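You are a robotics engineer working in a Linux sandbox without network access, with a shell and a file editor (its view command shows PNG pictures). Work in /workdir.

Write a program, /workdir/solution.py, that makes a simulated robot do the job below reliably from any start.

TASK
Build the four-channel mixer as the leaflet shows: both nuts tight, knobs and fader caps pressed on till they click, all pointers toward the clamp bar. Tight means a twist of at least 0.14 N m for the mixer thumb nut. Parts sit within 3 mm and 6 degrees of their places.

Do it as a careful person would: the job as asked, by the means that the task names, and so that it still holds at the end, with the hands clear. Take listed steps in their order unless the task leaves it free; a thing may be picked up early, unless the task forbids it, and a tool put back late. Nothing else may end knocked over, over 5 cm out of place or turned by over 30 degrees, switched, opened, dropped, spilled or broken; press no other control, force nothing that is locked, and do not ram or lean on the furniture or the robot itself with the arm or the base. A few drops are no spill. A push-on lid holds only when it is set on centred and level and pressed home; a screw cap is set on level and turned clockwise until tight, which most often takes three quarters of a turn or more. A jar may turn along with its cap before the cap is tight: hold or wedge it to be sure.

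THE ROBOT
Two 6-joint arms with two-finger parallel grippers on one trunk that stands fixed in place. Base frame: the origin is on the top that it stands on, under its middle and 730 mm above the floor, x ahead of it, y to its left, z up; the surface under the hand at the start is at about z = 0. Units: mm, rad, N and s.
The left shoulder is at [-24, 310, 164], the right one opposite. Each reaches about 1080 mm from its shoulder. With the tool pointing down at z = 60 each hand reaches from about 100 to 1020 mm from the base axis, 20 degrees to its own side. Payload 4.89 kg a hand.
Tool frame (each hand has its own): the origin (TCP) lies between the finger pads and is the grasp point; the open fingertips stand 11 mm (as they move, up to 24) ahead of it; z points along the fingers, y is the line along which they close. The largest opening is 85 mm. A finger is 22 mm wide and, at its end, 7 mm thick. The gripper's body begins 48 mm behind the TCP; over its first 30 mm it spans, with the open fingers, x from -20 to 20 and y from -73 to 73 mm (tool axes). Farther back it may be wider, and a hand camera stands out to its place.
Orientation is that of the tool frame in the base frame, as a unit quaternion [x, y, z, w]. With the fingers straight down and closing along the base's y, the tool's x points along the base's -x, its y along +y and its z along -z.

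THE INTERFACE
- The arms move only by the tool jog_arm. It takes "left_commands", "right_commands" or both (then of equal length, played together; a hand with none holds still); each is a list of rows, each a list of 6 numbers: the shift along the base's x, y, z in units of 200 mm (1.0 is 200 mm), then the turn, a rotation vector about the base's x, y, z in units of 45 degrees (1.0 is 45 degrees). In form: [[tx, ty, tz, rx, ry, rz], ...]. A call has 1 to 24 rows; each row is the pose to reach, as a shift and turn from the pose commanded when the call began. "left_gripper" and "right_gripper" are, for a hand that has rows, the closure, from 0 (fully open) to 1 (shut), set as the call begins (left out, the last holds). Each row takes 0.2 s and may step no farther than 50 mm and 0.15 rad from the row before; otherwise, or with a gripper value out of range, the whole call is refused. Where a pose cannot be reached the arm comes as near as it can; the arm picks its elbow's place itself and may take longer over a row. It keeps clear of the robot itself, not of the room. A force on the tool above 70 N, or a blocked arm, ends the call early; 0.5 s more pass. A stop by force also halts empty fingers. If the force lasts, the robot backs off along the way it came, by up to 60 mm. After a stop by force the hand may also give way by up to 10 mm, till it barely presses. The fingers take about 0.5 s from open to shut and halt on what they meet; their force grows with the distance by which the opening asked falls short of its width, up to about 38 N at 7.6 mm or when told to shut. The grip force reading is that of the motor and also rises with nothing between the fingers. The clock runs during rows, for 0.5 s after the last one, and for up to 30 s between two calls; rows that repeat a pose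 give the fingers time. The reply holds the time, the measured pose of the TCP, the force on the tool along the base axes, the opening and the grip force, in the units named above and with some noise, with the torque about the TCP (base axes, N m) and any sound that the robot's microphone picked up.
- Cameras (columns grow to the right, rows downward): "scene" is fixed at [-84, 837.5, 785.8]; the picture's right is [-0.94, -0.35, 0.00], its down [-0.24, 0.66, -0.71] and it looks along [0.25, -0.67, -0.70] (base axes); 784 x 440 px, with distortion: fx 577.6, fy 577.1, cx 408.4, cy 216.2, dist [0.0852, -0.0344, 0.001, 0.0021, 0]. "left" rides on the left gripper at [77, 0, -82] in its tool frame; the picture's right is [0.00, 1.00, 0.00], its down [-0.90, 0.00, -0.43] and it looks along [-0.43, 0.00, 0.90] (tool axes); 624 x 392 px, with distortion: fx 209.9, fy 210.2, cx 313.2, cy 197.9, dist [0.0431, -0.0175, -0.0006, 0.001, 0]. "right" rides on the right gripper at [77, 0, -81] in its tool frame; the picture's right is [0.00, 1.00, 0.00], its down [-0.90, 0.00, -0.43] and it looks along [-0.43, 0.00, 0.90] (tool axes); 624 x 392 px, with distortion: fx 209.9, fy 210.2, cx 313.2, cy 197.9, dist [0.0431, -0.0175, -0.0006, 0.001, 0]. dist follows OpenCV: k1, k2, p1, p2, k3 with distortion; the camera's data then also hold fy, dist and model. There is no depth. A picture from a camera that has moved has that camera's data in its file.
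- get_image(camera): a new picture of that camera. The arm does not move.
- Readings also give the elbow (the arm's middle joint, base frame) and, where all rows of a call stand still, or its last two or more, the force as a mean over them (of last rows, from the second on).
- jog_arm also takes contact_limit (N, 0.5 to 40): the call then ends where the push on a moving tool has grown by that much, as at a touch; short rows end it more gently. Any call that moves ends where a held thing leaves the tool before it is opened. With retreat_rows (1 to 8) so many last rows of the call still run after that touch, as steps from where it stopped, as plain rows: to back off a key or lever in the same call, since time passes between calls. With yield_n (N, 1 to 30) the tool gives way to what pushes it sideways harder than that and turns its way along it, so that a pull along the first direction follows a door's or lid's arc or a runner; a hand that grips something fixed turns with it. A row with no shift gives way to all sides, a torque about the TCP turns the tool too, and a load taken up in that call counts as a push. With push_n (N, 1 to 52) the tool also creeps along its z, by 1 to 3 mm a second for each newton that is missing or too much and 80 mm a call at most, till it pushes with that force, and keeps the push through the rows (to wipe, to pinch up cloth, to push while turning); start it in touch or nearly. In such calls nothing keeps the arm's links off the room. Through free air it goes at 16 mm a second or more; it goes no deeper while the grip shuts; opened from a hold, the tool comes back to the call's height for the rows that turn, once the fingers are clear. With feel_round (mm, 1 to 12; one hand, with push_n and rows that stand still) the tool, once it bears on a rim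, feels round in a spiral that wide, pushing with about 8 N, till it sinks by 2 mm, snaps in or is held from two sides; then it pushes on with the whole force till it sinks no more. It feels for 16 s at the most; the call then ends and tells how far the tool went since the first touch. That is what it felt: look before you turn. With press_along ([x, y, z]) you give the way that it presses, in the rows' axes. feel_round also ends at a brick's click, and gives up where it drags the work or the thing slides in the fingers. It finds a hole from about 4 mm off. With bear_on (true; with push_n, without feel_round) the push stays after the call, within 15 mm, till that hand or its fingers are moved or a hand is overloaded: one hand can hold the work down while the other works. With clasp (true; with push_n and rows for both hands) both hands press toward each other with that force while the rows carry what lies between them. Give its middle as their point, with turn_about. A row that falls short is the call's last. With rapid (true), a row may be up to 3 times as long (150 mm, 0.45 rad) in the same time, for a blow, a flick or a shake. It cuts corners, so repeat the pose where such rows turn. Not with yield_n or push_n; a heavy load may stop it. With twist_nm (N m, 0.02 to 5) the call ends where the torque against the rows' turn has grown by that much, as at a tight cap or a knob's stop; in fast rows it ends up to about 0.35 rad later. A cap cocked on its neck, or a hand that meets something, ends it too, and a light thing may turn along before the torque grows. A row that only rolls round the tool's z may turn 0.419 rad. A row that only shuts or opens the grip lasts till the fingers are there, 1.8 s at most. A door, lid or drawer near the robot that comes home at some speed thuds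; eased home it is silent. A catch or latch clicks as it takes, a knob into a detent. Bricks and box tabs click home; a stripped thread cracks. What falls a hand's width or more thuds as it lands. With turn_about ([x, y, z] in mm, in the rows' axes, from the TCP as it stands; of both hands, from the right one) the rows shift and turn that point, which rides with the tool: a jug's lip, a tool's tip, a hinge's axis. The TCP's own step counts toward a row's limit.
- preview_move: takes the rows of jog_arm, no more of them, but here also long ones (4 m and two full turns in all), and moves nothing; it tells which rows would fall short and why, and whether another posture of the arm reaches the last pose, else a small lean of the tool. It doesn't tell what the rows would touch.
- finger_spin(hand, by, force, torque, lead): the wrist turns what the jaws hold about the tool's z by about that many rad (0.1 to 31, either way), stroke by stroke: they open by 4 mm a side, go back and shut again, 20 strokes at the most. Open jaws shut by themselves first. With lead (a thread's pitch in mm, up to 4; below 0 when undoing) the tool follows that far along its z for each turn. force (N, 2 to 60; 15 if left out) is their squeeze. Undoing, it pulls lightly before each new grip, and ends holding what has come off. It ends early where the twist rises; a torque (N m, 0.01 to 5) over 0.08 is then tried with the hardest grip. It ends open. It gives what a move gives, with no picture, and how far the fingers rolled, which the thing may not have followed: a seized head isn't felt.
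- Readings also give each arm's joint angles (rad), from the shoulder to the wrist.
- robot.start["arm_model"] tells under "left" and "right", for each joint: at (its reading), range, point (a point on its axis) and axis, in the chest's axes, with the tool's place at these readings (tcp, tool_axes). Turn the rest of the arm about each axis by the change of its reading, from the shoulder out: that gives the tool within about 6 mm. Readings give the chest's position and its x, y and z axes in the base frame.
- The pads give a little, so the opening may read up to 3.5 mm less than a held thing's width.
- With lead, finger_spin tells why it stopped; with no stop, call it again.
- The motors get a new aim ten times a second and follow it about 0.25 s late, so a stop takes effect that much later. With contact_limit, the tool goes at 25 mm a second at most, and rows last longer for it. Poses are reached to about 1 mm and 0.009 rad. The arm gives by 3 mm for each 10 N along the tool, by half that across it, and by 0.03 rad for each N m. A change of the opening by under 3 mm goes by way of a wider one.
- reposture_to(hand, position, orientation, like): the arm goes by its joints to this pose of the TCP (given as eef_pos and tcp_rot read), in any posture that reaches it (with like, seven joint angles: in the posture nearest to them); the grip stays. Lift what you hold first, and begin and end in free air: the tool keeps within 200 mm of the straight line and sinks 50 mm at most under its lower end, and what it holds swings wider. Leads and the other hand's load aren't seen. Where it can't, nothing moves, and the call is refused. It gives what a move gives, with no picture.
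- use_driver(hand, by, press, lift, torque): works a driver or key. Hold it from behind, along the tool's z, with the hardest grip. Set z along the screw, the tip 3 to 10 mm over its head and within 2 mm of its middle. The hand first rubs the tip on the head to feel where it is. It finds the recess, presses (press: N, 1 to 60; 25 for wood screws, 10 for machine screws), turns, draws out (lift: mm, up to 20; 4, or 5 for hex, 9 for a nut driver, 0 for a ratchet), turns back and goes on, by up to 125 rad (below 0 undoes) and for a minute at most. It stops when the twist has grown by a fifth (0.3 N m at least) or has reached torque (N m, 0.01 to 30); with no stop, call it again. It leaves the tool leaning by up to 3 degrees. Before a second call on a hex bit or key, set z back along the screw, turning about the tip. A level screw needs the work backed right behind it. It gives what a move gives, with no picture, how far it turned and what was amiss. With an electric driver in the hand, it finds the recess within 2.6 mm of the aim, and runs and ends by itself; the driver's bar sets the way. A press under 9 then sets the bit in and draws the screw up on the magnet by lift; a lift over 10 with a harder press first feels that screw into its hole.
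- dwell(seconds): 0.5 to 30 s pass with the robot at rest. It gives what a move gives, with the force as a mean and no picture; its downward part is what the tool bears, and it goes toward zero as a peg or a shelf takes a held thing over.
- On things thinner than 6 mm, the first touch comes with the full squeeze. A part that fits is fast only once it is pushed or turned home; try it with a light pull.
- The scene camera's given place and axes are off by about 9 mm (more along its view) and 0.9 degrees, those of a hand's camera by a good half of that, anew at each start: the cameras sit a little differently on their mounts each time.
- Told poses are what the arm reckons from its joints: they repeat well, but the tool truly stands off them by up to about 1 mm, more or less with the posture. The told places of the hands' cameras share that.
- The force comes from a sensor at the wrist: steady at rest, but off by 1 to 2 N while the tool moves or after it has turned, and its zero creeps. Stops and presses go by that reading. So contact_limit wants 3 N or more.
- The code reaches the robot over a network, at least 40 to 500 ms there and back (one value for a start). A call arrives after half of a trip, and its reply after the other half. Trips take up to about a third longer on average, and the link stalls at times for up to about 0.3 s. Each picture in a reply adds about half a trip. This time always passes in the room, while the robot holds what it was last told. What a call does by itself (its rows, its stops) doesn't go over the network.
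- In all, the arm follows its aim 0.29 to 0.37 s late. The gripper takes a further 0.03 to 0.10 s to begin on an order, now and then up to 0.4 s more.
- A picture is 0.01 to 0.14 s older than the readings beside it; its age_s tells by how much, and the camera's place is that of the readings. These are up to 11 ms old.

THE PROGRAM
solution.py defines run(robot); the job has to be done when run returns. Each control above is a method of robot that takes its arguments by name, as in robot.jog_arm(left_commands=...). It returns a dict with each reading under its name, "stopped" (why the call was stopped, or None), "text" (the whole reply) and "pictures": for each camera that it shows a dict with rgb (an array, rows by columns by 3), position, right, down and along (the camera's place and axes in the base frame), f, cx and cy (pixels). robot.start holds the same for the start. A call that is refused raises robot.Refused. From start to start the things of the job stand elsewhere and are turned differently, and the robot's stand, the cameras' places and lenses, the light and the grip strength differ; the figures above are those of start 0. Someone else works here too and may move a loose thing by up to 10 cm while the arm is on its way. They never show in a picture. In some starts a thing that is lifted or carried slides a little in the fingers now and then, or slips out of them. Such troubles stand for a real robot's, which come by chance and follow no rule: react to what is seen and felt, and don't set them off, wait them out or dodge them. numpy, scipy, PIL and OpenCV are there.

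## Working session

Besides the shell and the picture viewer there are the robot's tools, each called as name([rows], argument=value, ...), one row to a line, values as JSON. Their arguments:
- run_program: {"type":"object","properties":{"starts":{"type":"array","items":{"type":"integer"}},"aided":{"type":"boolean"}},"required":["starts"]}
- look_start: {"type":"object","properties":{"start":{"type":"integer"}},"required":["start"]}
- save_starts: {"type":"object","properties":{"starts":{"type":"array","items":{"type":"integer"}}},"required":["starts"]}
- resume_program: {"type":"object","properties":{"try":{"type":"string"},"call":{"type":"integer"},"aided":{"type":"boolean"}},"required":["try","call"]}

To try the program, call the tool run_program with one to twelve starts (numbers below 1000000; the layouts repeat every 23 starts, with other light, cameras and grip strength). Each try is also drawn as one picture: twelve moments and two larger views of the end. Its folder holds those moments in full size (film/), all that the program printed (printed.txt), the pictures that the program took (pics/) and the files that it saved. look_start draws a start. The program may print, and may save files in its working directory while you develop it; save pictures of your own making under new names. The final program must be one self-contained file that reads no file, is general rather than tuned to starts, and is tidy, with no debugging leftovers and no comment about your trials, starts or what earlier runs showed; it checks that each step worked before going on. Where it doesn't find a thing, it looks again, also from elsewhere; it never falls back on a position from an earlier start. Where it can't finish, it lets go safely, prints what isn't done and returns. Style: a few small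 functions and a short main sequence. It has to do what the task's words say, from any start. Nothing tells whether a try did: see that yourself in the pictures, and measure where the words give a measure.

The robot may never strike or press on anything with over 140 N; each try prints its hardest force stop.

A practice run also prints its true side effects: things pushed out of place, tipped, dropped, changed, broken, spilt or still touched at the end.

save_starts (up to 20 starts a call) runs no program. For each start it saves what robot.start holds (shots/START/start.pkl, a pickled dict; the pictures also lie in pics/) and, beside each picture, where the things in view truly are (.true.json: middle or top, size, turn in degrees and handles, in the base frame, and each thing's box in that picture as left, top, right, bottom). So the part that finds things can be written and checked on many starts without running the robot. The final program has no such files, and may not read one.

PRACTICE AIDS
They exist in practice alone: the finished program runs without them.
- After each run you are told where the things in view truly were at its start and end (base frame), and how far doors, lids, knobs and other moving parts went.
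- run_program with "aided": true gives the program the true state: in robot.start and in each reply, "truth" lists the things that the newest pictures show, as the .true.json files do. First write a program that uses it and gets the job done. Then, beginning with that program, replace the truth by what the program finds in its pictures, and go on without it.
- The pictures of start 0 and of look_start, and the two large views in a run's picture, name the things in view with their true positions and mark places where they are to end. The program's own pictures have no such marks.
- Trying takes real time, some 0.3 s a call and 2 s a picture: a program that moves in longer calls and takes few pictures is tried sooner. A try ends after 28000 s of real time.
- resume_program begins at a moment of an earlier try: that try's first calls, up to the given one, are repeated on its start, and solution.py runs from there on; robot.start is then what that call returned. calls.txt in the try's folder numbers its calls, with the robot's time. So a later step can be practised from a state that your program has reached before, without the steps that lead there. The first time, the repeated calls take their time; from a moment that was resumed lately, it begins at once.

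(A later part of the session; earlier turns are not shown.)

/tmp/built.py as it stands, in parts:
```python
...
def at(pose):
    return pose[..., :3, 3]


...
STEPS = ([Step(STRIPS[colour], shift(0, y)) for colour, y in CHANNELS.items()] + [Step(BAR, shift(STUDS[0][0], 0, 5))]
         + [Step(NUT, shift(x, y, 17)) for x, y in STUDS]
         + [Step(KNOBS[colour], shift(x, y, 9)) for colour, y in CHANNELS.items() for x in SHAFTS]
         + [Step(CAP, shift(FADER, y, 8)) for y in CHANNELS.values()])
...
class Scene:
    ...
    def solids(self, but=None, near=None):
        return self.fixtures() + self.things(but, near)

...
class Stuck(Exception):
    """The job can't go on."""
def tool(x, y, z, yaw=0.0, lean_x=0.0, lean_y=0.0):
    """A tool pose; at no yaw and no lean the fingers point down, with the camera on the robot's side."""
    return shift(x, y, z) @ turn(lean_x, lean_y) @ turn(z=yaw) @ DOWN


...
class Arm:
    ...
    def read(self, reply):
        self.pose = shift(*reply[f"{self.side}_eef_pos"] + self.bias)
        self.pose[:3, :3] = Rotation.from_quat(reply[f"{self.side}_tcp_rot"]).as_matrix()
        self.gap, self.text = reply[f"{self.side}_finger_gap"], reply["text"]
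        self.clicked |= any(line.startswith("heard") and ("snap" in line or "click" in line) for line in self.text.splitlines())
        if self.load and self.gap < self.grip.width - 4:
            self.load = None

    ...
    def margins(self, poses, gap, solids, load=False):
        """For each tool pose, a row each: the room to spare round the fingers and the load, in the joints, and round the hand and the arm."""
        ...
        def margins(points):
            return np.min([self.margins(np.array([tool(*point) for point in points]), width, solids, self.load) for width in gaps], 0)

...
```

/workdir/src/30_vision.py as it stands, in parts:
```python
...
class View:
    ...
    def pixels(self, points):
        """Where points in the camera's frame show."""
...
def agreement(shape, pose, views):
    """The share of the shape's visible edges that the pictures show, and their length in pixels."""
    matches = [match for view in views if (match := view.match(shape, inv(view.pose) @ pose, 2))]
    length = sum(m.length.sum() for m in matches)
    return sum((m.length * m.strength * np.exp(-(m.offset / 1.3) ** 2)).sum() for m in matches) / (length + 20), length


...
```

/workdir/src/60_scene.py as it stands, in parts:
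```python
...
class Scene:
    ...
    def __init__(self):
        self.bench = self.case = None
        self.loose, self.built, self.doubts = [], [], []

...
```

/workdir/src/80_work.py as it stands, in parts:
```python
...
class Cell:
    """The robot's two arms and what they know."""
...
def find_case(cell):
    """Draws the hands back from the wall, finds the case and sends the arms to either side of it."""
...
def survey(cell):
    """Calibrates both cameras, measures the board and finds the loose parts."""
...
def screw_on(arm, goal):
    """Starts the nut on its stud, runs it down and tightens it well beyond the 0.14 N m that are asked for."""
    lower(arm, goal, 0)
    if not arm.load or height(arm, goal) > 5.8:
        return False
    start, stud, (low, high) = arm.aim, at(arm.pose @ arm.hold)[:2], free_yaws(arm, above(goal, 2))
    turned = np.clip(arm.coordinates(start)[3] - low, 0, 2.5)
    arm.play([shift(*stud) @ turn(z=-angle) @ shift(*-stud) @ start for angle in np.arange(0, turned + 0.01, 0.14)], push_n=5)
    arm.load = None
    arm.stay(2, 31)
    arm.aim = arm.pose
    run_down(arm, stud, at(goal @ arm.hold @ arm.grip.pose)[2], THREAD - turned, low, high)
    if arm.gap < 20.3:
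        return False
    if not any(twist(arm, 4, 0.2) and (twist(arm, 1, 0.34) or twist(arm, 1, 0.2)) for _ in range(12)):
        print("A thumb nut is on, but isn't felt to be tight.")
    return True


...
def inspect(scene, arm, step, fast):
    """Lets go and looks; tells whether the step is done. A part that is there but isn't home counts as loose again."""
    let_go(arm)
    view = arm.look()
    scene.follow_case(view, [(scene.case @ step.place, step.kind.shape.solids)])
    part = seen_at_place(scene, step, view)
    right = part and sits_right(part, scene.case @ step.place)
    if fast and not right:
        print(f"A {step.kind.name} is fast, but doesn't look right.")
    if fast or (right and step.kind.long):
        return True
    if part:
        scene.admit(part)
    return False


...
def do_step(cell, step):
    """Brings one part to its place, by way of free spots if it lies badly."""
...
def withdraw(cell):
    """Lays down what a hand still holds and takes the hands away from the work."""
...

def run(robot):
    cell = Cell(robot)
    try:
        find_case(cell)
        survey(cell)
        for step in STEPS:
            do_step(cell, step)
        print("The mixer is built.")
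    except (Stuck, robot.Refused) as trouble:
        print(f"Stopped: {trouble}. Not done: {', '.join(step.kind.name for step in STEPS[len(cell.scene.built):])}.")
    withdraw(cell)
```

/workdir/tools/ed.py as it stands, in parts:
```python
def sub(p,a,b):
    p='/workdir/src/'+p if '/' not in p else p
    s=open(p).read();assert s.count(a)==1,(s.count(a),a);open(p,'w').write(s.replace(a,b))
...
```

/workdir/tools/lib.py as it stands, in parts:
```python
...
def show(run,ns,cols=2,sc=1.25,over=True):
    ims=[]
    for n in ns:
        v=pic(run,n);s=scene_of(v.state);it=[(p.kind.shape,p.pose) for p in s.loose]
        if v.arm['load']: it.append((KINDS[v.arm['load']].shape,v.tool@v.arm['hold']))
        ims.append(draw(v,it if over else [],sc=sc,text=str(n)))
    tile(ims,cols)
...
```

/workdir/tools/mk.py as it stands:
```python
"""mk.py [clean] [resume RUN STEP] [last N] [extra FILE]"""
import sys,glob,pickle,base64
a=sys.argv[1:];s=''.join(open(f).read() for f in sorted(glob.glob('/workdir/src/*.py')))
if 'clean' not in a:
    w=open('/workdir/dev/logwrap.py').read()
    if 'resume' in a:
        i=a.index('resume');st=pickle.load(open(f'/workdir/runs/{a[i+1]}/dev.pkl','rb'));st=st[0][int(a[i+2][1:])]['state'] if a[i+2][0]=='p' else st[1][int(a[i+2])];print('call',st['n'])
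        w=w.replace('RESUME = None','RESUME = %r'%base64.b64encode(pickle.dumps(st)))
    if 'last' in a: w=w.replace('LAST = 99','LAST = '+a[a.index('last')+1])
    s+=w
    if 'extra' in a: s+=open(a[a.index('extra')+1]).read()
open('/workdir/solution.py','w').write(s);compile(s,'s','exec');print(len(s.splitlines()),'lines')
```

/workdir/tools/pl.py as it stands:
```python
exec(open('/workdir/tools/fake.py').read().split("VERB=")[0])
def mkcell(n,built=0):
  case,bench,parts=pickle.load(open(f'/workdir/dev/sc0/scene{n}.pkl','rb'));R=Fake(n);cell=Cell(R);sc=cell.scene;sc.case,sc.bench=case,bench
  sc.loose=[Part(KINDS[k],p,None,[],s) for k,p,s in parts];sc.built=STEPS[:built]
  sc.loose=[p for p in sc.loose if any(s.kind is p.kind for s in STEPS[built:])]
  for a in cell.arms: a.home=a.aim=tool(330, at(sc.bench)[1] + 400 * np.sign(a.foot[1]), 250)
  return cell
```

```bash
cd /workdir && sleep 60; tail -3 /tmp/m6.txt; sed -n 1,200p tools/fake.py | tail -32; (timeout 500 python tools/mc2.py bar 80 1 > /tmp/m5.txt 2>&1 &) ; timeout 480 python tools/mc2.py knob 100 2 > /tmp/m7.txt 2>&1; cat /tmp/m5.txt /tmp/m7.txt
```

```text
76 ok  3 casey 82 [272. 531.  28.] x [0.9 0.4 0. ] z [-0.4  0.9  0.1] ['l w8 c6.3 NOREACH', 'l w8 c7.8 NOREACH', 'l w8 c9.3 NOREACH', 'l w8 c4.9 NOROUTE', 'l w34 c5.1', 'l w8 c4.6', 'l! w37 c0.8'] 25s
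79 ok  2 casey 32 [202. 470.  28.] x [-0.1 -1.   0. ] z [-1.   0.1  0.1] ['l w8 c5.4', 'l w8 c5.3', 'l w8 c4.3', 'l! w37 c0.7'] 20s
strip tip bad 2 of 100 time mean 5 max 26
    if '_fetch' not in globals(): _fetch,_go,_plan=fetch,Arm.go,plan
    spot_case=lambda sc,v:case
    solve_mount=lambda *a:(case,np.eye(4))
    agreement=lambda *a:(1,100)
    fit=lambda shape,pose,*a:pose
    def search(sc,views,*a,**k):
        if not sc.loose and not sc.built: sc.loose=[Part(KINDS[k],p,None,[],s) for k,p,s in parts]
    Scene.search=search;Scene.review=lambda sc,v,p:p;Scene.follow_case=lambda *a:True
    measure_hold=lambda *a:True
    sits_right=seen_at_place=lambda *a:True
    def fetch(cell,part,grip):
        R.width[grip.arm.side]=grip.width;ok=_fetch(cell,part,grip);R.width[grip.arm.side]=0
        if not ok: out.append(f'FETCHFAIL {part.kind.name}')
        return ok
    def go(arm,goal,gap=None):
        t=time.time();ok=_go(arm,goal,gap)
        if not ok: out.append(f'NOGO {arm.side} {np.round(arm.coordinates(arm.aim),1)} -> {np.round(arm.coordinates(goal),1)} m={arm.margin(goal[None],arm.gap if gap is None else gap,arm.scene.solids(),arm.load)} {traceback.extract_stack()[-2].name} {time.time()-t:.0f}s')
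        elif time.time()-t>4: out.append(f'slow go {time.time()-t:.0f}')
        return ok
    Arm.go=go
    def plan(cell,part,step):
        t=time.time();m=_plan(cell,part,step)
        if VERB or not m or m.station is not None or time.time()-t>5:
            out.append(f'{step.kind.name} at {at(part.pose).round()} tilt {np.degrees(norm(tilt(part.pose))):.0f}: '+('NOPLAN' if not m else f'{m.grip.arm.side} w{m.grip.width} c{m.grip.cost:.1f} {np.round(m.grip.arm.coordinates(part.pose@m.grip.pose)[3:],2)} -> {"place" if m.station is None else np.round(m.grip.arm.coordinates(m.station.pose@m.grip.pose),2)}')+f' {time.time()-t:.0f}s')
        return m
    t0=time.time();print('==',n)
    try: run(R)
    except Exception: print(traceback.format_exc()[-900:])
    seen=[]
    for o in out:
        if o not in seen: seen.append(o)
    print('   '+'\n   '.join(seen[:40 if VERB else 9]));print(f'   sim {R.t:.0f} calls {R.calls} pics {R.pics} cpu {time.time()-t0:.0f}',flush=True)
2 BAD 4 casey -118 [ 257. -469.    5.] x [0.7 0.7 0. ] z [0. 0. 1.] ['NOPLAN'] 1s
21 BAD 4 casey 32 [ 148. -367.    5.] x [0.6 0.8 0. ] z [0. 0. 1.] ['NOPLAN'] 13s
39 BAD 4 casey 32 [ 294. -253.    5.] x [-0.1 -1.   0. ] z [0. 0. 1.] ['NOPLAN'] 1s
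58 BAD 4 casey 32 [ 154. -341.    5.] x [-0.6 -0.8  0. ] z [0. 0. 1.] ['NOPLAN'] 10s
76 BAD 4 casey 32 [ 372. -342.    5.] x [ 0.6 -0.8  0. ] z [0. 0. 1.] ['NOPLAN'] 1s
bar  bad 5 of 80 time mean 2 max 17
knob  bad 0 of 100 time mean 2 max 6
```

```bash
cd /workdir && sed -i 's/m={arm.margin(goal\[None\],arm.gap if gap is None else gap,arm.scene.solids(),arm.load)}/m={arm.margins(goal[None],arm.gap if gap is None else gap,arm.scene.solids(),arm.load).ravel().round()}/' tools/fake.py; (python tools/fake.py 0 1 2 3 4 5 6 7 8 9 10 11 > /tmp/f1.txt 2>&1 &) ; python tools/fake.py 12 13 14 15 16 17 18 19 20 21 22 > /tmp/f2.txt 2>&1; sleep 30; grep -hE "==|NOGO|FAIL|NOPLAN|Stopped|Error|slow|built" /tmp/f1.txt /tmp/f2.txt | tr '\n' ' '
```

```text
== 0 The mixer is built. == 1 Stopped: no loose fader cap is in sight. Not done: fader cap. == 2 The mixer is built. == 3 The mixer is built. == 4 The mixer is built. == 5 The mixer is built. == 6 Stopped: no loose thumb nut is in sight. Not done: thumb nut, red knob, red knob, yellow knob, yellow knob, green knob, green knob, blue knob, blue knob, fader cap, fader cap, fader cap, fader cap.    NOGO right [ 330.  -467.9  250.     0.    -0.    -0. ] -> [ 330.  -557.9  190.     2.3    0.     0.2] m=[ 49. -66.  92.  84. 213. 680.] find 0s == 7 The mixer is built. == 8 Stopped: no hand can get at the fader cap. Not done: fader cap.    NOGO right [ 370.8 -322.7   76.     2.3    0.4    0.3] -> [157.3  16.7  41.6   0.8  -0.8   0.7] m=[ 18. 426.  18.  43. 210.  69.] set_down 0s    NOGO right [ 370.8 -322.7   76.     2.3    0.4    0.3] -> [139.2  19.8  41.6   1.   -0.9   0.5] m=[ 18. 400.  60.  84. 206.  71.] set_down 1s == 9 The mixer is built. == 10 The mixer is built. == 12 The mixer is built. == 13 The mixer is built. == 14 The mixer is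 built. == 15 The mixer is built. == 16 The mixer is built. == 17 The mixer is built. == 18 The mixer is built. == 19 The mixer is built. == 20 The mixer is built. == 21 The mixer is built. == 22 The mixer is built. 
```

```bash
cd /workdir && sed -n '/== 8/,/== 9/p' /tmp/f1.txt; sed -n '/== 11/,$p' /tmp/f1.txt; cat > /tmp/d5.py <<'E'
exec(open('/workdir/tools/pl.py').read())
cell=mkcell(8,18);sc=cell.scene;arm=cell.arms[1]
for p in sc.loose: print(p.kind.name,at(p.pose),p.pose[:3,2],p.score)
sc.loose=[]
h=(370.8,-322.7,76,2.3,.4,.3)
for b in [(*h[:2],165,*h[3:]),(320,h[1],200,h[3],0,0),(320,.6*h[1],130,h[3],0,0),(300,0,200,h[3],0,0),(157,17,165,.8,-.8,.7),(320,17,200,.8,0,0)]:
    P=np.array([tool(*p) for p in np.linspace(h,b,12)]);print(np.round(b,1));print(arm.margins(P,12,sc.solids()).round())
E
python /tmp/d5.py
```

```text
== 8
Stopped: no hand can get at the fader cap. Not done: fader cap.
   clamp bar at [ 217. -380.   14.] tilt 0: right w0 c4.5 [-2.36 -0.35  0.35] -> [ 166.92 -348.1    46.02   -2.36   -0.35    0.35] 24s
   clamp bar at [ 165. -350.   14.] tilt 0: right w16 c1.6 [-1.57 -0.79  0.  ] -> [164.89 113.69  24.7    1.47   0.78  -0.08] 5s
   thumb nut at [ 406. -439.   11.] tilt 90: right w21.3 c0.9 [ 0.  0. -0.] -> [ 364.85 -316.03   41.79   -0.85   -0.      0.  ] 12s
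   thumb nut at [ 361. -312.   20.] tilt 90: right w21.3 c2.5 [2.3  0.39 0.35] -> [157.25  16.68  21.6    0.81  -0.76   0.73] 4s
   NOGO right [ 370.8 -322.7   76.     2.3    0.4    0.3] -> [157.3  16.7  41.6   0.8  -0.8   0.7] m=[ 18. 426.  18.  43. 210.  69.] set_down 0s
   NOGO right [ 370.8 -322.7   76.     2.3    0.4    0.3] -> [139.2  19.8  41.6   1.   -0.9   0.5] m=[ 18. 400.  60.  84. 206.  71.] set_down 1s
   red knob at [ 293. -488.   18.] tilt 0: right w15.2 c1.1 [1.7  0.26 0.03] -> [134.12 -83.56  30.34   1.7    0.26   0.03] 3s
   yellow knob at [ 111. -289.    9.] tilt 0: right w15.2 c1.6 [-1.97 -0.48  0.2 ] -> [ 321.29 -310.06   40.55   -2.75   -0.2     0.48] 2s
   green knob at [464. -97.   9.] tilt 0: right w15.2 c3.2 [-2.34  0.56 -0.55] -> [259.15  76.43  35.64  -1.7    0.78  -0.1 ] 2s
   sim 676 calls 321 pics 93 cpu 86
== 9
fader cap [ 332.11 -510.86   16.  ] [-0. -0.  1.] 0.6332416367265433
fader cap [ 296.12 -557.89    7.  ] [-0.  0.  1.] 0.5471292785386467
fader cap [ 421.33 -514.01    7.  ] [-0. -0.  1.] 0.47911841718266734
fader cap [ 502.01 -364.66    8.45] [ 0.8  -0.01  0.6 ] 0.4277248847564197
[ 370.8 -322.7  165.     2.3    0.4    0.3]
[[ 38.  46.  49.  49.  49.  49.  49.  49.  49.  49.  49.  49.]
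 [ 97.  97.  97.  97.  97.  97.  97.  97.  97.  97.  97.  97.]
 [ 45.  45.  45.  45.  45.  45.  45.  45.  45.  45.  45.  45.]
 [ 84.  84.  84.  84.  84.  84.  84.  84.  84.  84.  84.  84.]
 [203. 204. 205. 206. 207. 207. 208. 209. 209. 209. 210. 210.]
 [862. 861. 859. 858. 856. 855. 854. 853. 852. 848. 843. 837.]]
[ 320.  -322.7  200.     2.3    0.     0. ]
[[ 38.  49.  49.  49.  49.  49.  49.  49.  49.  49.  49.  49.]
 [ 97. 105. 114. 122. 131. 140. 149. 159. 169. 179. 190. 201.]
 [ 45.  67.  89.  92.  92.  92.  92.  92.  92.  92.  92.  92.]
 [ 84.  84.  84.  84.  84.  84.  84.  84.  84.  84.  84.  84.]
 [203. 204. 205. 205. 206. 207. 208. 209. 210. 210. 211. 212.]
 [862. 856. 850. 824. 800. 779. 763. 751. 745. 743. 746. 754.]]
[ 320.  -193.6  130.     2.3    0.     0. ]
[[ 38.  43.  46.  36.  27.  17.  10.   9.  10.  15.  21.  30.]
 [ 97. 118. 140. 163. 188. 215. 242. 253. 256. 262. 271. 282.]
 [ 45.  67.  89.  92.  85.  74.  69.  72.  81.  91.  92.  92.]
 [ 84.  84.  84.  84.  84.  84.  84.  84.  84.  84.  84.  84.]
 [203. 203. 202. 201. 201. 200. 199. 199. 199. 199. 199. 199.]
 [862. 855. 849. 845. 840. 836. 840. 810. 779. 742. 703. 666.]]
[300.    0.  200.    2.3   0.    0. ]
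[[ 38.  40.  14.   6.  15.  33.  45.  49.  49.  49.  49.  49.]
 [ 97. 136. 179. 226. 274. 323. 362. 398. 440. 488. 525. 552.]
 [ 45.  70.  78.  70.  90.  92.  92.  92.  92.  92.  92.  92.]
 [ 84.  84.  84.  84.  84.  84.  84.  84.  84.  84.  84.  84.]
 [203. 203. 202. 201. 200. 199. 199. 199. 200. 202. 203. 206.]
 [862. 851. 845. 826. 756. 687. 617. 548. 479. 411. 343. 275.]]
[157.   17.  165.    0.8  -0.8   0.7]
[[ 38.  39.  18.  16.   9.  19.  24.  29.  41.  49.  49.  49.]
 [ 97. 215. 322. 353. 398. 454. 519. 527. 521. 512. 434. 353.]
 [ 45.  64.  51.  39.  66.  77.  92.  92.  92.  92.  92.  92.]
 [ 84.  84.  84.  84.  84.  84.  84.  84.  84.  84.  84.  84.]
 [203. 205. 207. 209. 211. 213. 214. 200. 191. 190. 198. 195.]
 [862. 849. 847. 778. 670. 554. 437. 322. 209. 101.   2. -77.]]
[320.   17.  200.    0.8   0.    0. ]
[[ 38.  39.  13.   5.  14.  35.  46.  49.  49.  49.  49.  49.]
 [ 97. 193. 292. 309. 327. 352. 385. 425. 471. 498. 525. 552.]
 [ 45.  67.  79.  70.  88.  92.  92.  92.  92.  92.  92.  92.]
 [ 84.  84.  84.  84.  84.  84.  84.  84.  84.  84.  84.  84.]
 [203. 202. 201. 200. 199. 199. 199. 199. 200. 201. 203. 206.]
 [862. 851. 846. 837. 763. 689. 615. 541. 468. 396. 324. 250.]]
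```

```bash
cd /workdir && pgrep -f "tools/" ; python tools/mk.py resume 025_start18 2 last 4
```

```text
445
7711
call 67
1558 lines
```

resume_program(try="025_start18", call=75, aided=true)

```text
start 18: the program ran to its end; ended at 350 s after 93 calls; force stops 0; side effects: none; picture: runs/027_start18/film.png
truly, at the start (base frame, mm): red channel strip middle [293.0, 331.0, 35.0], turned -88.0 degrees; yellow channel strip middle [293.0, 195.0, 35.0], turned -91.0 degrees; green channel strip middle [243.0, 425.0, 35.0], turned -61.0 degrees; blue channel strip middle [293.0, 263.0, 35.0], turned -92.0 degrees; clamp bar middle [217.0, -230.0, 14.0], turned -90.0 degrees; mixer thumb nut middle [333.0, -227.0, 16.0], turned -70.0 degrees; mixer thumb nut middle [282.0, -363.0, 16.0], turned -30.0 degrees; red mixer knob middle [450.0, -381.0, 9.0], turned 64.0 degrees; red mixer knob middle [216.0, -390.0, 8.0], turned -7.0 degrees; yellow mixer knob middle [153.0, -299.0, 9.0], turned -154.0 degrees; yellow mixer knob middle [435.0, 8.0, 9.0], turned -99.0 degrees; green mixer knob middle [286.0, -306.0, 18.0], turned -102.0 degrees; green mixer knob middle [432.0, -114.0, 9.0], turned 98.0 degrees; blue mixer knob middle [141.0, -26.0, 9.0], turned -142.0 degrees; fader cap middle [182.0, -73.0, 7.0], turned -179.0 degrees; fader cap middle [326.0, -332.0, 16.0], turned 92.0 degrees
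truly, at the end (base frame, mm): red channel strip middle [292.0, 89.0, 46.0], turned -90.0 degrees; yellow channel strip middle [292.0, 51.0, 46.0], turned -90.0 degrees; green channel strip middle [292.0, 13.0, 46.0], turned -90.0 degrees; blue channel strip middle [292.0, -25.0, 46.0], turned -90.0 degrees; clamp bar middle [217.0, -230.0, 14.0], turned -90.0 degrees; mixer thumb nut middle [333.0, -227.0, 16.0], turned -70.0 degrees; mixer thumb nut middle [282.0, -363.0, 16.0], turned -30.0 degrees; red mixer knob middle [450.0, -381.0, 9.0], turned 64.0 degrees; red mixer knob middle [216.0, -390.0, 8.0], turned -7.0 degrees; yellow mixer knob middle [153.0, -299.0, 9.0], turned -154.0 degrees; yellow mixer knob middle [435.0, 8.0, 9.0], turned -99.0 degrees; green mixer knob middle [286.0, -306.0, 18.0], turned -102.0 degrees; green mixer knob middle [432.0, -114.0, 9.0], turned 98.0 degrees; blue mixer knob middle [141.0, -26.0, 9.0], turned -142.0 degrees; fader cap middle [182.0, -73.0, 7.0], turned -179.0 degrees; fader cap middle [326.0, -332.0, 16.0], turned 92.0 degrees
Stopped: dev stop. Not done: clamp bar, thumb nut, thumb nut, red knob, red knob, yellow knob, yellow knob, green knob, green knob, blue knob, blue knob, fader cap, fader cap, fader cap, fader cap.
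calls 160 clock 350.1 cpu 75 MB 339
```

```bash
cd /workdir && grep -E "plan|FAILED|NONE|leant|put_back" runs/027_start18/log.txt | cut -c1-170 | head -40; python - <<'E'
exec(open('tools/ed.py').read())
import re,glob
f='src/80_work.py'
sub(f,'''        print("A thumb nut is on, but isn't felt to be tight.")
''','''        raise Stuck("the thumb nut won't come tight")
''')
sub(f,'''        print(f"A {step.kind.name} is fast, but doesn't look right.")
''','''        scene.flaws.append(f"{step.kind.name} (fast, but not seen to sit right)")
''')
s=open(f).read();s=s[:s.index('def run(robot):')]+'''def report(scene):
    undone = scene.flaws + [step.kind.name for step in STEPS[len(scene.built):]]
    print(f"Not done: {', '.join(undone)}." if undone else "The mixer is built.")


def run(robot):
    cell = Cell(robot)
    try:
        find_case(cell)
        survey(cell)
        for step in STEPS:
            do_step(cell, step)
    except (Stuck, robot.Refused) as trouble:
        print(f"Stopped: {trouble}.")
    finally:
        withdraw(cell)
        report(cell.scene)
''';open(f,'w').write(s)
sub('src/60_scene.py','self.loose, self.built, self.doubts = [], [], []','self.loose, self.built, self.doubts, self.flaws = [], [], [], []')
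sub('src/30_vision.py','that the pictures show, and their length in pixels."""','that the pictures show."""')
sub('src/30_vision.py','/ (length + 20), length\n','/ (length + 20)\n')
for f in glob.glob('src/*.py'):
    s=open(f).read();t=re.sub(r'(agreement\((?:[^()]|\([^()]*\))*\))\[0\]',r'\1',s);open(f,'w').write(t)
E
sed -i 's/agreement=lambda \*a:(1,100)/agreement=lambda *a:1/' tools/fake.py; grep -n "agreement(" src/*.py | cut -c1-170; python -m pyflakes --version; python tools/mk.py clean; awk 'length>135{print FILENAME":"FNR": "length}' src/*.py | wc -l;  awk 'length>140{print FILENAME":"FNR": "$0}' src/*.py
```

```text
   # plan green strip [243.3 425.4 43.0 y29 t0] s0.55  left w37 o49 c1.1 [251.1 429.8 58.5 y29 t30] -> [148.3 115.0 33.6 y-91 t0] (5s cpu)
   # fetch FAILED 
   # route NONE [250.8 429.0 94.8 y29 t30] -> [250.8 429.0 170.0 y29 t0] 
   # plan green strip [227.5 365.9 27.6 y-28 t84] s0.51 E(0.8 -0.1 -0.3 y0.0 T83) left w8 o20 c7.7 [190.4 411.7 46.6 y-121 t29] -> [148.3 115.0 33.6 y-91 t0] 
   # fetch FAILED 
   # plan green strip [227.5 365.9 27.6 y-28 t84] s0.51 E(0.8 -0.1 -0.3 y0.0 T83) left w8 o14 c7.7 [192.3 415.4 42.2 y-124 t42] -> [148.3 115.0 33.6 y-91 t0] 
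   # route NONE [192.2 415.1 78.2 y-124 t42] -> [137.9 169.4 82.5 y-174 t48] 
   # route NONE [192.2 415.1 78.2 y-124 t42] -> [137.9 169.4 82.5 y-174 t48] 
   # route NONE [192.2 415.1 78.2 y-124 t42] -> [150.7 93.0 82.5 y4 t48] 
   # route NONE [192.2 415.1 78.2 y-124 t42] -> [151.7 98.5 82.5 y13 t48] 
   # route NONE [192.2 415.1 78.2 y-124 t42] -> [175.0 218.3 52.9 y-178 t42] 
   # route NONE [192.2 415.1 78.2 y-124 t42] -> [112.9 94.8 52.8 y-1 t42] 
85 196s l set_down>put_back contact_limit=4 n=4 [191.9 415.5 70.0 y-124 t42] gap 8.1 F [-0.4, 0.6, -0.3] Tz 0.08 stopped in row 1 (left hand): the force on the tool chang
86 198s l set_down>put_back>let_go g=20.1 n=2 [191.8 415.6 70.0 y-123 t42] gap 20.5 F [0.2, 0.1, 0.0] Tz -0.01 
87 199s l set_down>put_back>let_go n=2 [191.7 415.6 105.8 y-123 t42] gap 20.5 F [0.2, 0.1, -0.3] Tz -0.03 
   # route NONE [192.1 415.5 106.0 y-124 t42] -> [192.1 415.5 170.0 y-124 t0] 
   # plan green strip [218.3 364.5 27.6 y-37 t84] s0.57 E(0.6 0.1 -0.3 y0.0 T83) left w8 o20 c8.5 [188.8 415.5 46.6 y-130 t29] -> [148.3 115.0 33.6 y-91 t0] 
   # fetch FAILED (4s cpu)
   # plan green strip [218.3 364.5 27.6 y-36 t84] s0.58 E(0.5 0.1 -0.3 y0.0 T83) left w8 o20 c9.6 [188.6 415.5 46.6 y-130 t29] -> [148.3 115.0 33.6 y-91 t0] 
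   # fetch FAILED 
   # plan green strip [218.3 364.7 27.6 y-36 t84] s0.60 E(0.6 0.3 -0.3 y0.0 T83) left w34 o46 c5.6 [204.1 352.2 39.6 y-34 t45] -> [154.8 161.0 18.2 y-82 t84] (5s cpu)
   # fetch FAILED 
   # plan green strip [218.4 364.6 27.6 y-37 t84] s0.59 E(0.7 0.3 -0.3 y0.0 T83) left w34 o46 c5.6 [200.7 354.4 42.7 y145 t31] -> [154.8 161.0 18.2 y-82 t84] (4s cpu)
   # plan green strip [155.2 160.7 18.6 y-82 t84] s0.60 E(1.3 0.6 -0.3 y0.0 T83) left w8 o20 c4.4 [167.7 223.9 39.4 y-172 t24] -> [158.9 85.9 33.6 y-91 t0] 
   # plan green strip [159.5 85.6 33.6 y-91 t0] s1.00 E(0.5 0.6 -20.4 y-0.1 T1) left w37 o49 c0.6 [159.5 85.5 51.5 y-91 t0] -> place 
   # plan blue strip [294.0 263.6 43.0 y-2 t0] s0.63 E(1.0 0.6 -0.0 y0.2 T0) left w37 o49 c0.5 [294.0 263.6 60.9 y-2 t0] -> place 
src/30_vision.py:158:def agreement(shape, pose, views):
src/60_scene.py:44:        return Part(kind, pose, rest, views, agreement(kind.shape, pose, views) - rest.handicap)
src/60_scene.py:92:        if agreement(shape, case, views) < SURE:
src/60_scene.py:94:        if agreement(shape, case, views) < LIKELY:
src/60_scene.py:188:        return agreement(shape, fit(shape, part.pose, [view], part.kind.level), [view])
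src/80_work.py:29:    case = max(cases, key=lambda pose: agreement(sketch, pose, [view]))
src/80_work.py:30:    return case if agreement(sketch, case, [view]) > 0.5 else None
src/80_work.py:76:            if agreement(scene.assembly(), case, views) > 0.65:
src/80_work.py:206:        options.append((agreement(kind.shape, pose, [view]) - handicap, pose))
1462 lines
32
src/30_vision.py:77:             grid = np.dstack([*np.meshgrid(np.arange(-90, 600, 2.0), at(self.pose)[1] + np.arange(-400, 400, 2.0)), np.full((400, 345), 10)])
src/30_vision.py:83:             level = -((xx + yy) / 2 + np.hypot((xx - yy) / 2, xy)) * (size / 6) ** 2 * (sample(self.free, pixels) > 0.99) * (local[..., 2] > 1)
src/30_vision.py:114:         return Match(points, here + offset[:, None] * across, across, strength[pick], 10 * norm(ahead - here, axis=1) * shape.weights[keep], offset)
src/40_arm.py:50:     spare = np.min([span - WRIST_OFFSET - 40, length - 160, 790 - length, 200 * (radians(169) - roll), 300 * (0.92 - abs(dot(axis, left)))], 0)
src/40_arm.py:56:     near = beads(0 * out, out, 64, 4) + beads(out, elbow + out, 54, 9) + beads(elbow + out, elbow, 62, 3) + beads(elbow, 0.8 * joint + 0.2 * elbow, 44, 6)
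src/40_arm.py:67:     squared = dot(a[..., :3], a[..., :3])[:, :, None] + dot(b[..., :3], b[..., :3])[:, None] - 2 * a[..., :3] @ np.swapaxes(b[..., :3], 1, 2)
src/50_kinds.py:17:         self.name, self.colour, self.anchors, self.handles, self.rise, self.drop = name, colour, np.array(anchors, float), handles, rise, drop
src/50_kinds.py:54:            tipped=[rolled(pi / 2, -pi / 2), rolled(pi / 2, faces=[QUARTER]), rolled(pi)], leaning=[rolled(0.6) + rolled(0.45, faces=[QUARTER])],
src/60_scene.py:65:         return [p.solid for p in self.loose + self.mounted() if p is not but and (near is None or norm(at(p.pose) - near) < 90 + p.kind.radius)]
src/60_scene.py:179:             if part := max((part for part in self.doubts if part.kind is kind and part.score > GONE), key=lambda part: part.score, default=None):
src/70_motion.py:76:         """For each tool pose, a row each: the room to spare round the fingers and the load, in the joints, and round the hand and the arm."""
src/70_motion.py:98:             firsts = [[], [self.coordinates(tool(*here) @ shift(z=-70))]] + [[(*here[:2], z, *here[3:])] for z in (105, 135, 165, 230) if z > here[2] + 5]
src/75_plan.py:34:             options += [(cost[i] - 0.3 * min(room[i], 3), cost[i], tools[i], handle.width, handle.width + extra) for i in np.flatnonzero(firm & (room > 0) & (own > 0))]
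src/75_plan.py:47:                     found.append(Grip(cost + extra + effort(arm, arm.aim, pose @ grip) + cell.distrust(pose @ grip), arm, grip, width, opening))
src/75_plan.py:106:     tools = np.array([tool(0, 0, 0, yaw, *lean * spin[:2, 0]) for yaw in np.arange(8) * pi / 4 for spin in spins(8) for lean in (0, 0.25, 0.5)])
src/75_plan.py:114:             options.append(Move(Grip(costs.min() + grip.cost, arm, inv(part.pose) @ tools[costs.argmin()], 0, 0), None, Part(kind, pose, part.rest)))
src/75_plan.py:142:         clear = (i for i in np.argsort(costs) if costs[i] < np.inf and not hidden(cell.scene.fixtures(), at(poses[i] @ CAMERAS[arm.side]), point[None])[0])
src/80_work.py:28:     cases = [fit(sketch, climb(sketch, pose, [view], spread), [view], spread) for pose in poses[np.argsort(-rating(sketch, poses, [view]))[:5]]]
src/80_work.py:105:         return filter(None, (vantage(cell, at(part.pose), unit(part.pose[:3, 2] + [0, 0, 2])) for part in cell.scene.likeliest_doubts(kind)))
src/80_work.py:204:                                    (arm.hold, [slip, 0.5, 4, 0, 0, spin], 0.05), (arm.hold, [slip, 0.5, 4, spin / 5, min(0.25, 8 / kind.radius), spin], 0.08)):
python3.13: No module named pyflakes
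```

```bash
cd /workdir && wc -l src/*.py solution.py && awk 'length>140 {print FILENAME": "FNR": "length}' src/*.py; ps aux --sort=-%mem | head -5
```

```text
    17 src/00_head.py
    56 src/10_geom.py
   129 src/20_shapes.py
   201 src/30_vision.py
    84 src/40_arm.py
    61 src/50_kinds.py
   202 src/60_scene.py
   145 src/70_motion.py
   144 src/75_plan.py
   423 src/80_work.py
  1462 solution.py
  2924 total
src/30_vision.py: 77: 141
src/30_vision.py: 83: 143
src/30_vision.py: 114: 148
src/40_arm.py: 50: 143
src/40_arm.py: 56: 154
src/40_arm.py: 67: 141
src/50_kinds.py: 17: 142
src/50_kinds.py: 54: 144
src/60_scene.py: 65: 144
src/60_scene.py: 179: 145
src/70_motion.py: 76: 142
src/70_motion.py: 98: 154
src/75_plan.py: 34: 168
src/75_plan.py: 47: 144
src/75_plan.py: 106: 144
src/75_plan.py: 114: 149
src/75_plan.py: 142: 155
src/80_work.py: 28: 144
src/80_work.py: 105: 141
src/80_work.py: 204: 159
USER       PID %CPU %MEM    VSZ   RSS TTY      STAT START   TIME COMMAND
root         1  0.4  0.3  66748 14048 ?        S<Ll Dec22   2:21 /process_api --firecracker-init --addr 0.0.0.0:2024 --max-ws-buffer-size 32768 --block-local-connections --log-vsock-port 5002 --control-vsock-port 5001 --listen-vsock-port 2024 --tcp-readiness-only --auth-required
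agent     7910  0.0  0.1   7112  4216 ?        R    06:30   0:00 ps aux --sort=-%mem
agent      446  0.0  0.0   5924  3412 ?        Ss   Dec22   0:00 bash /dev/fd/3
```

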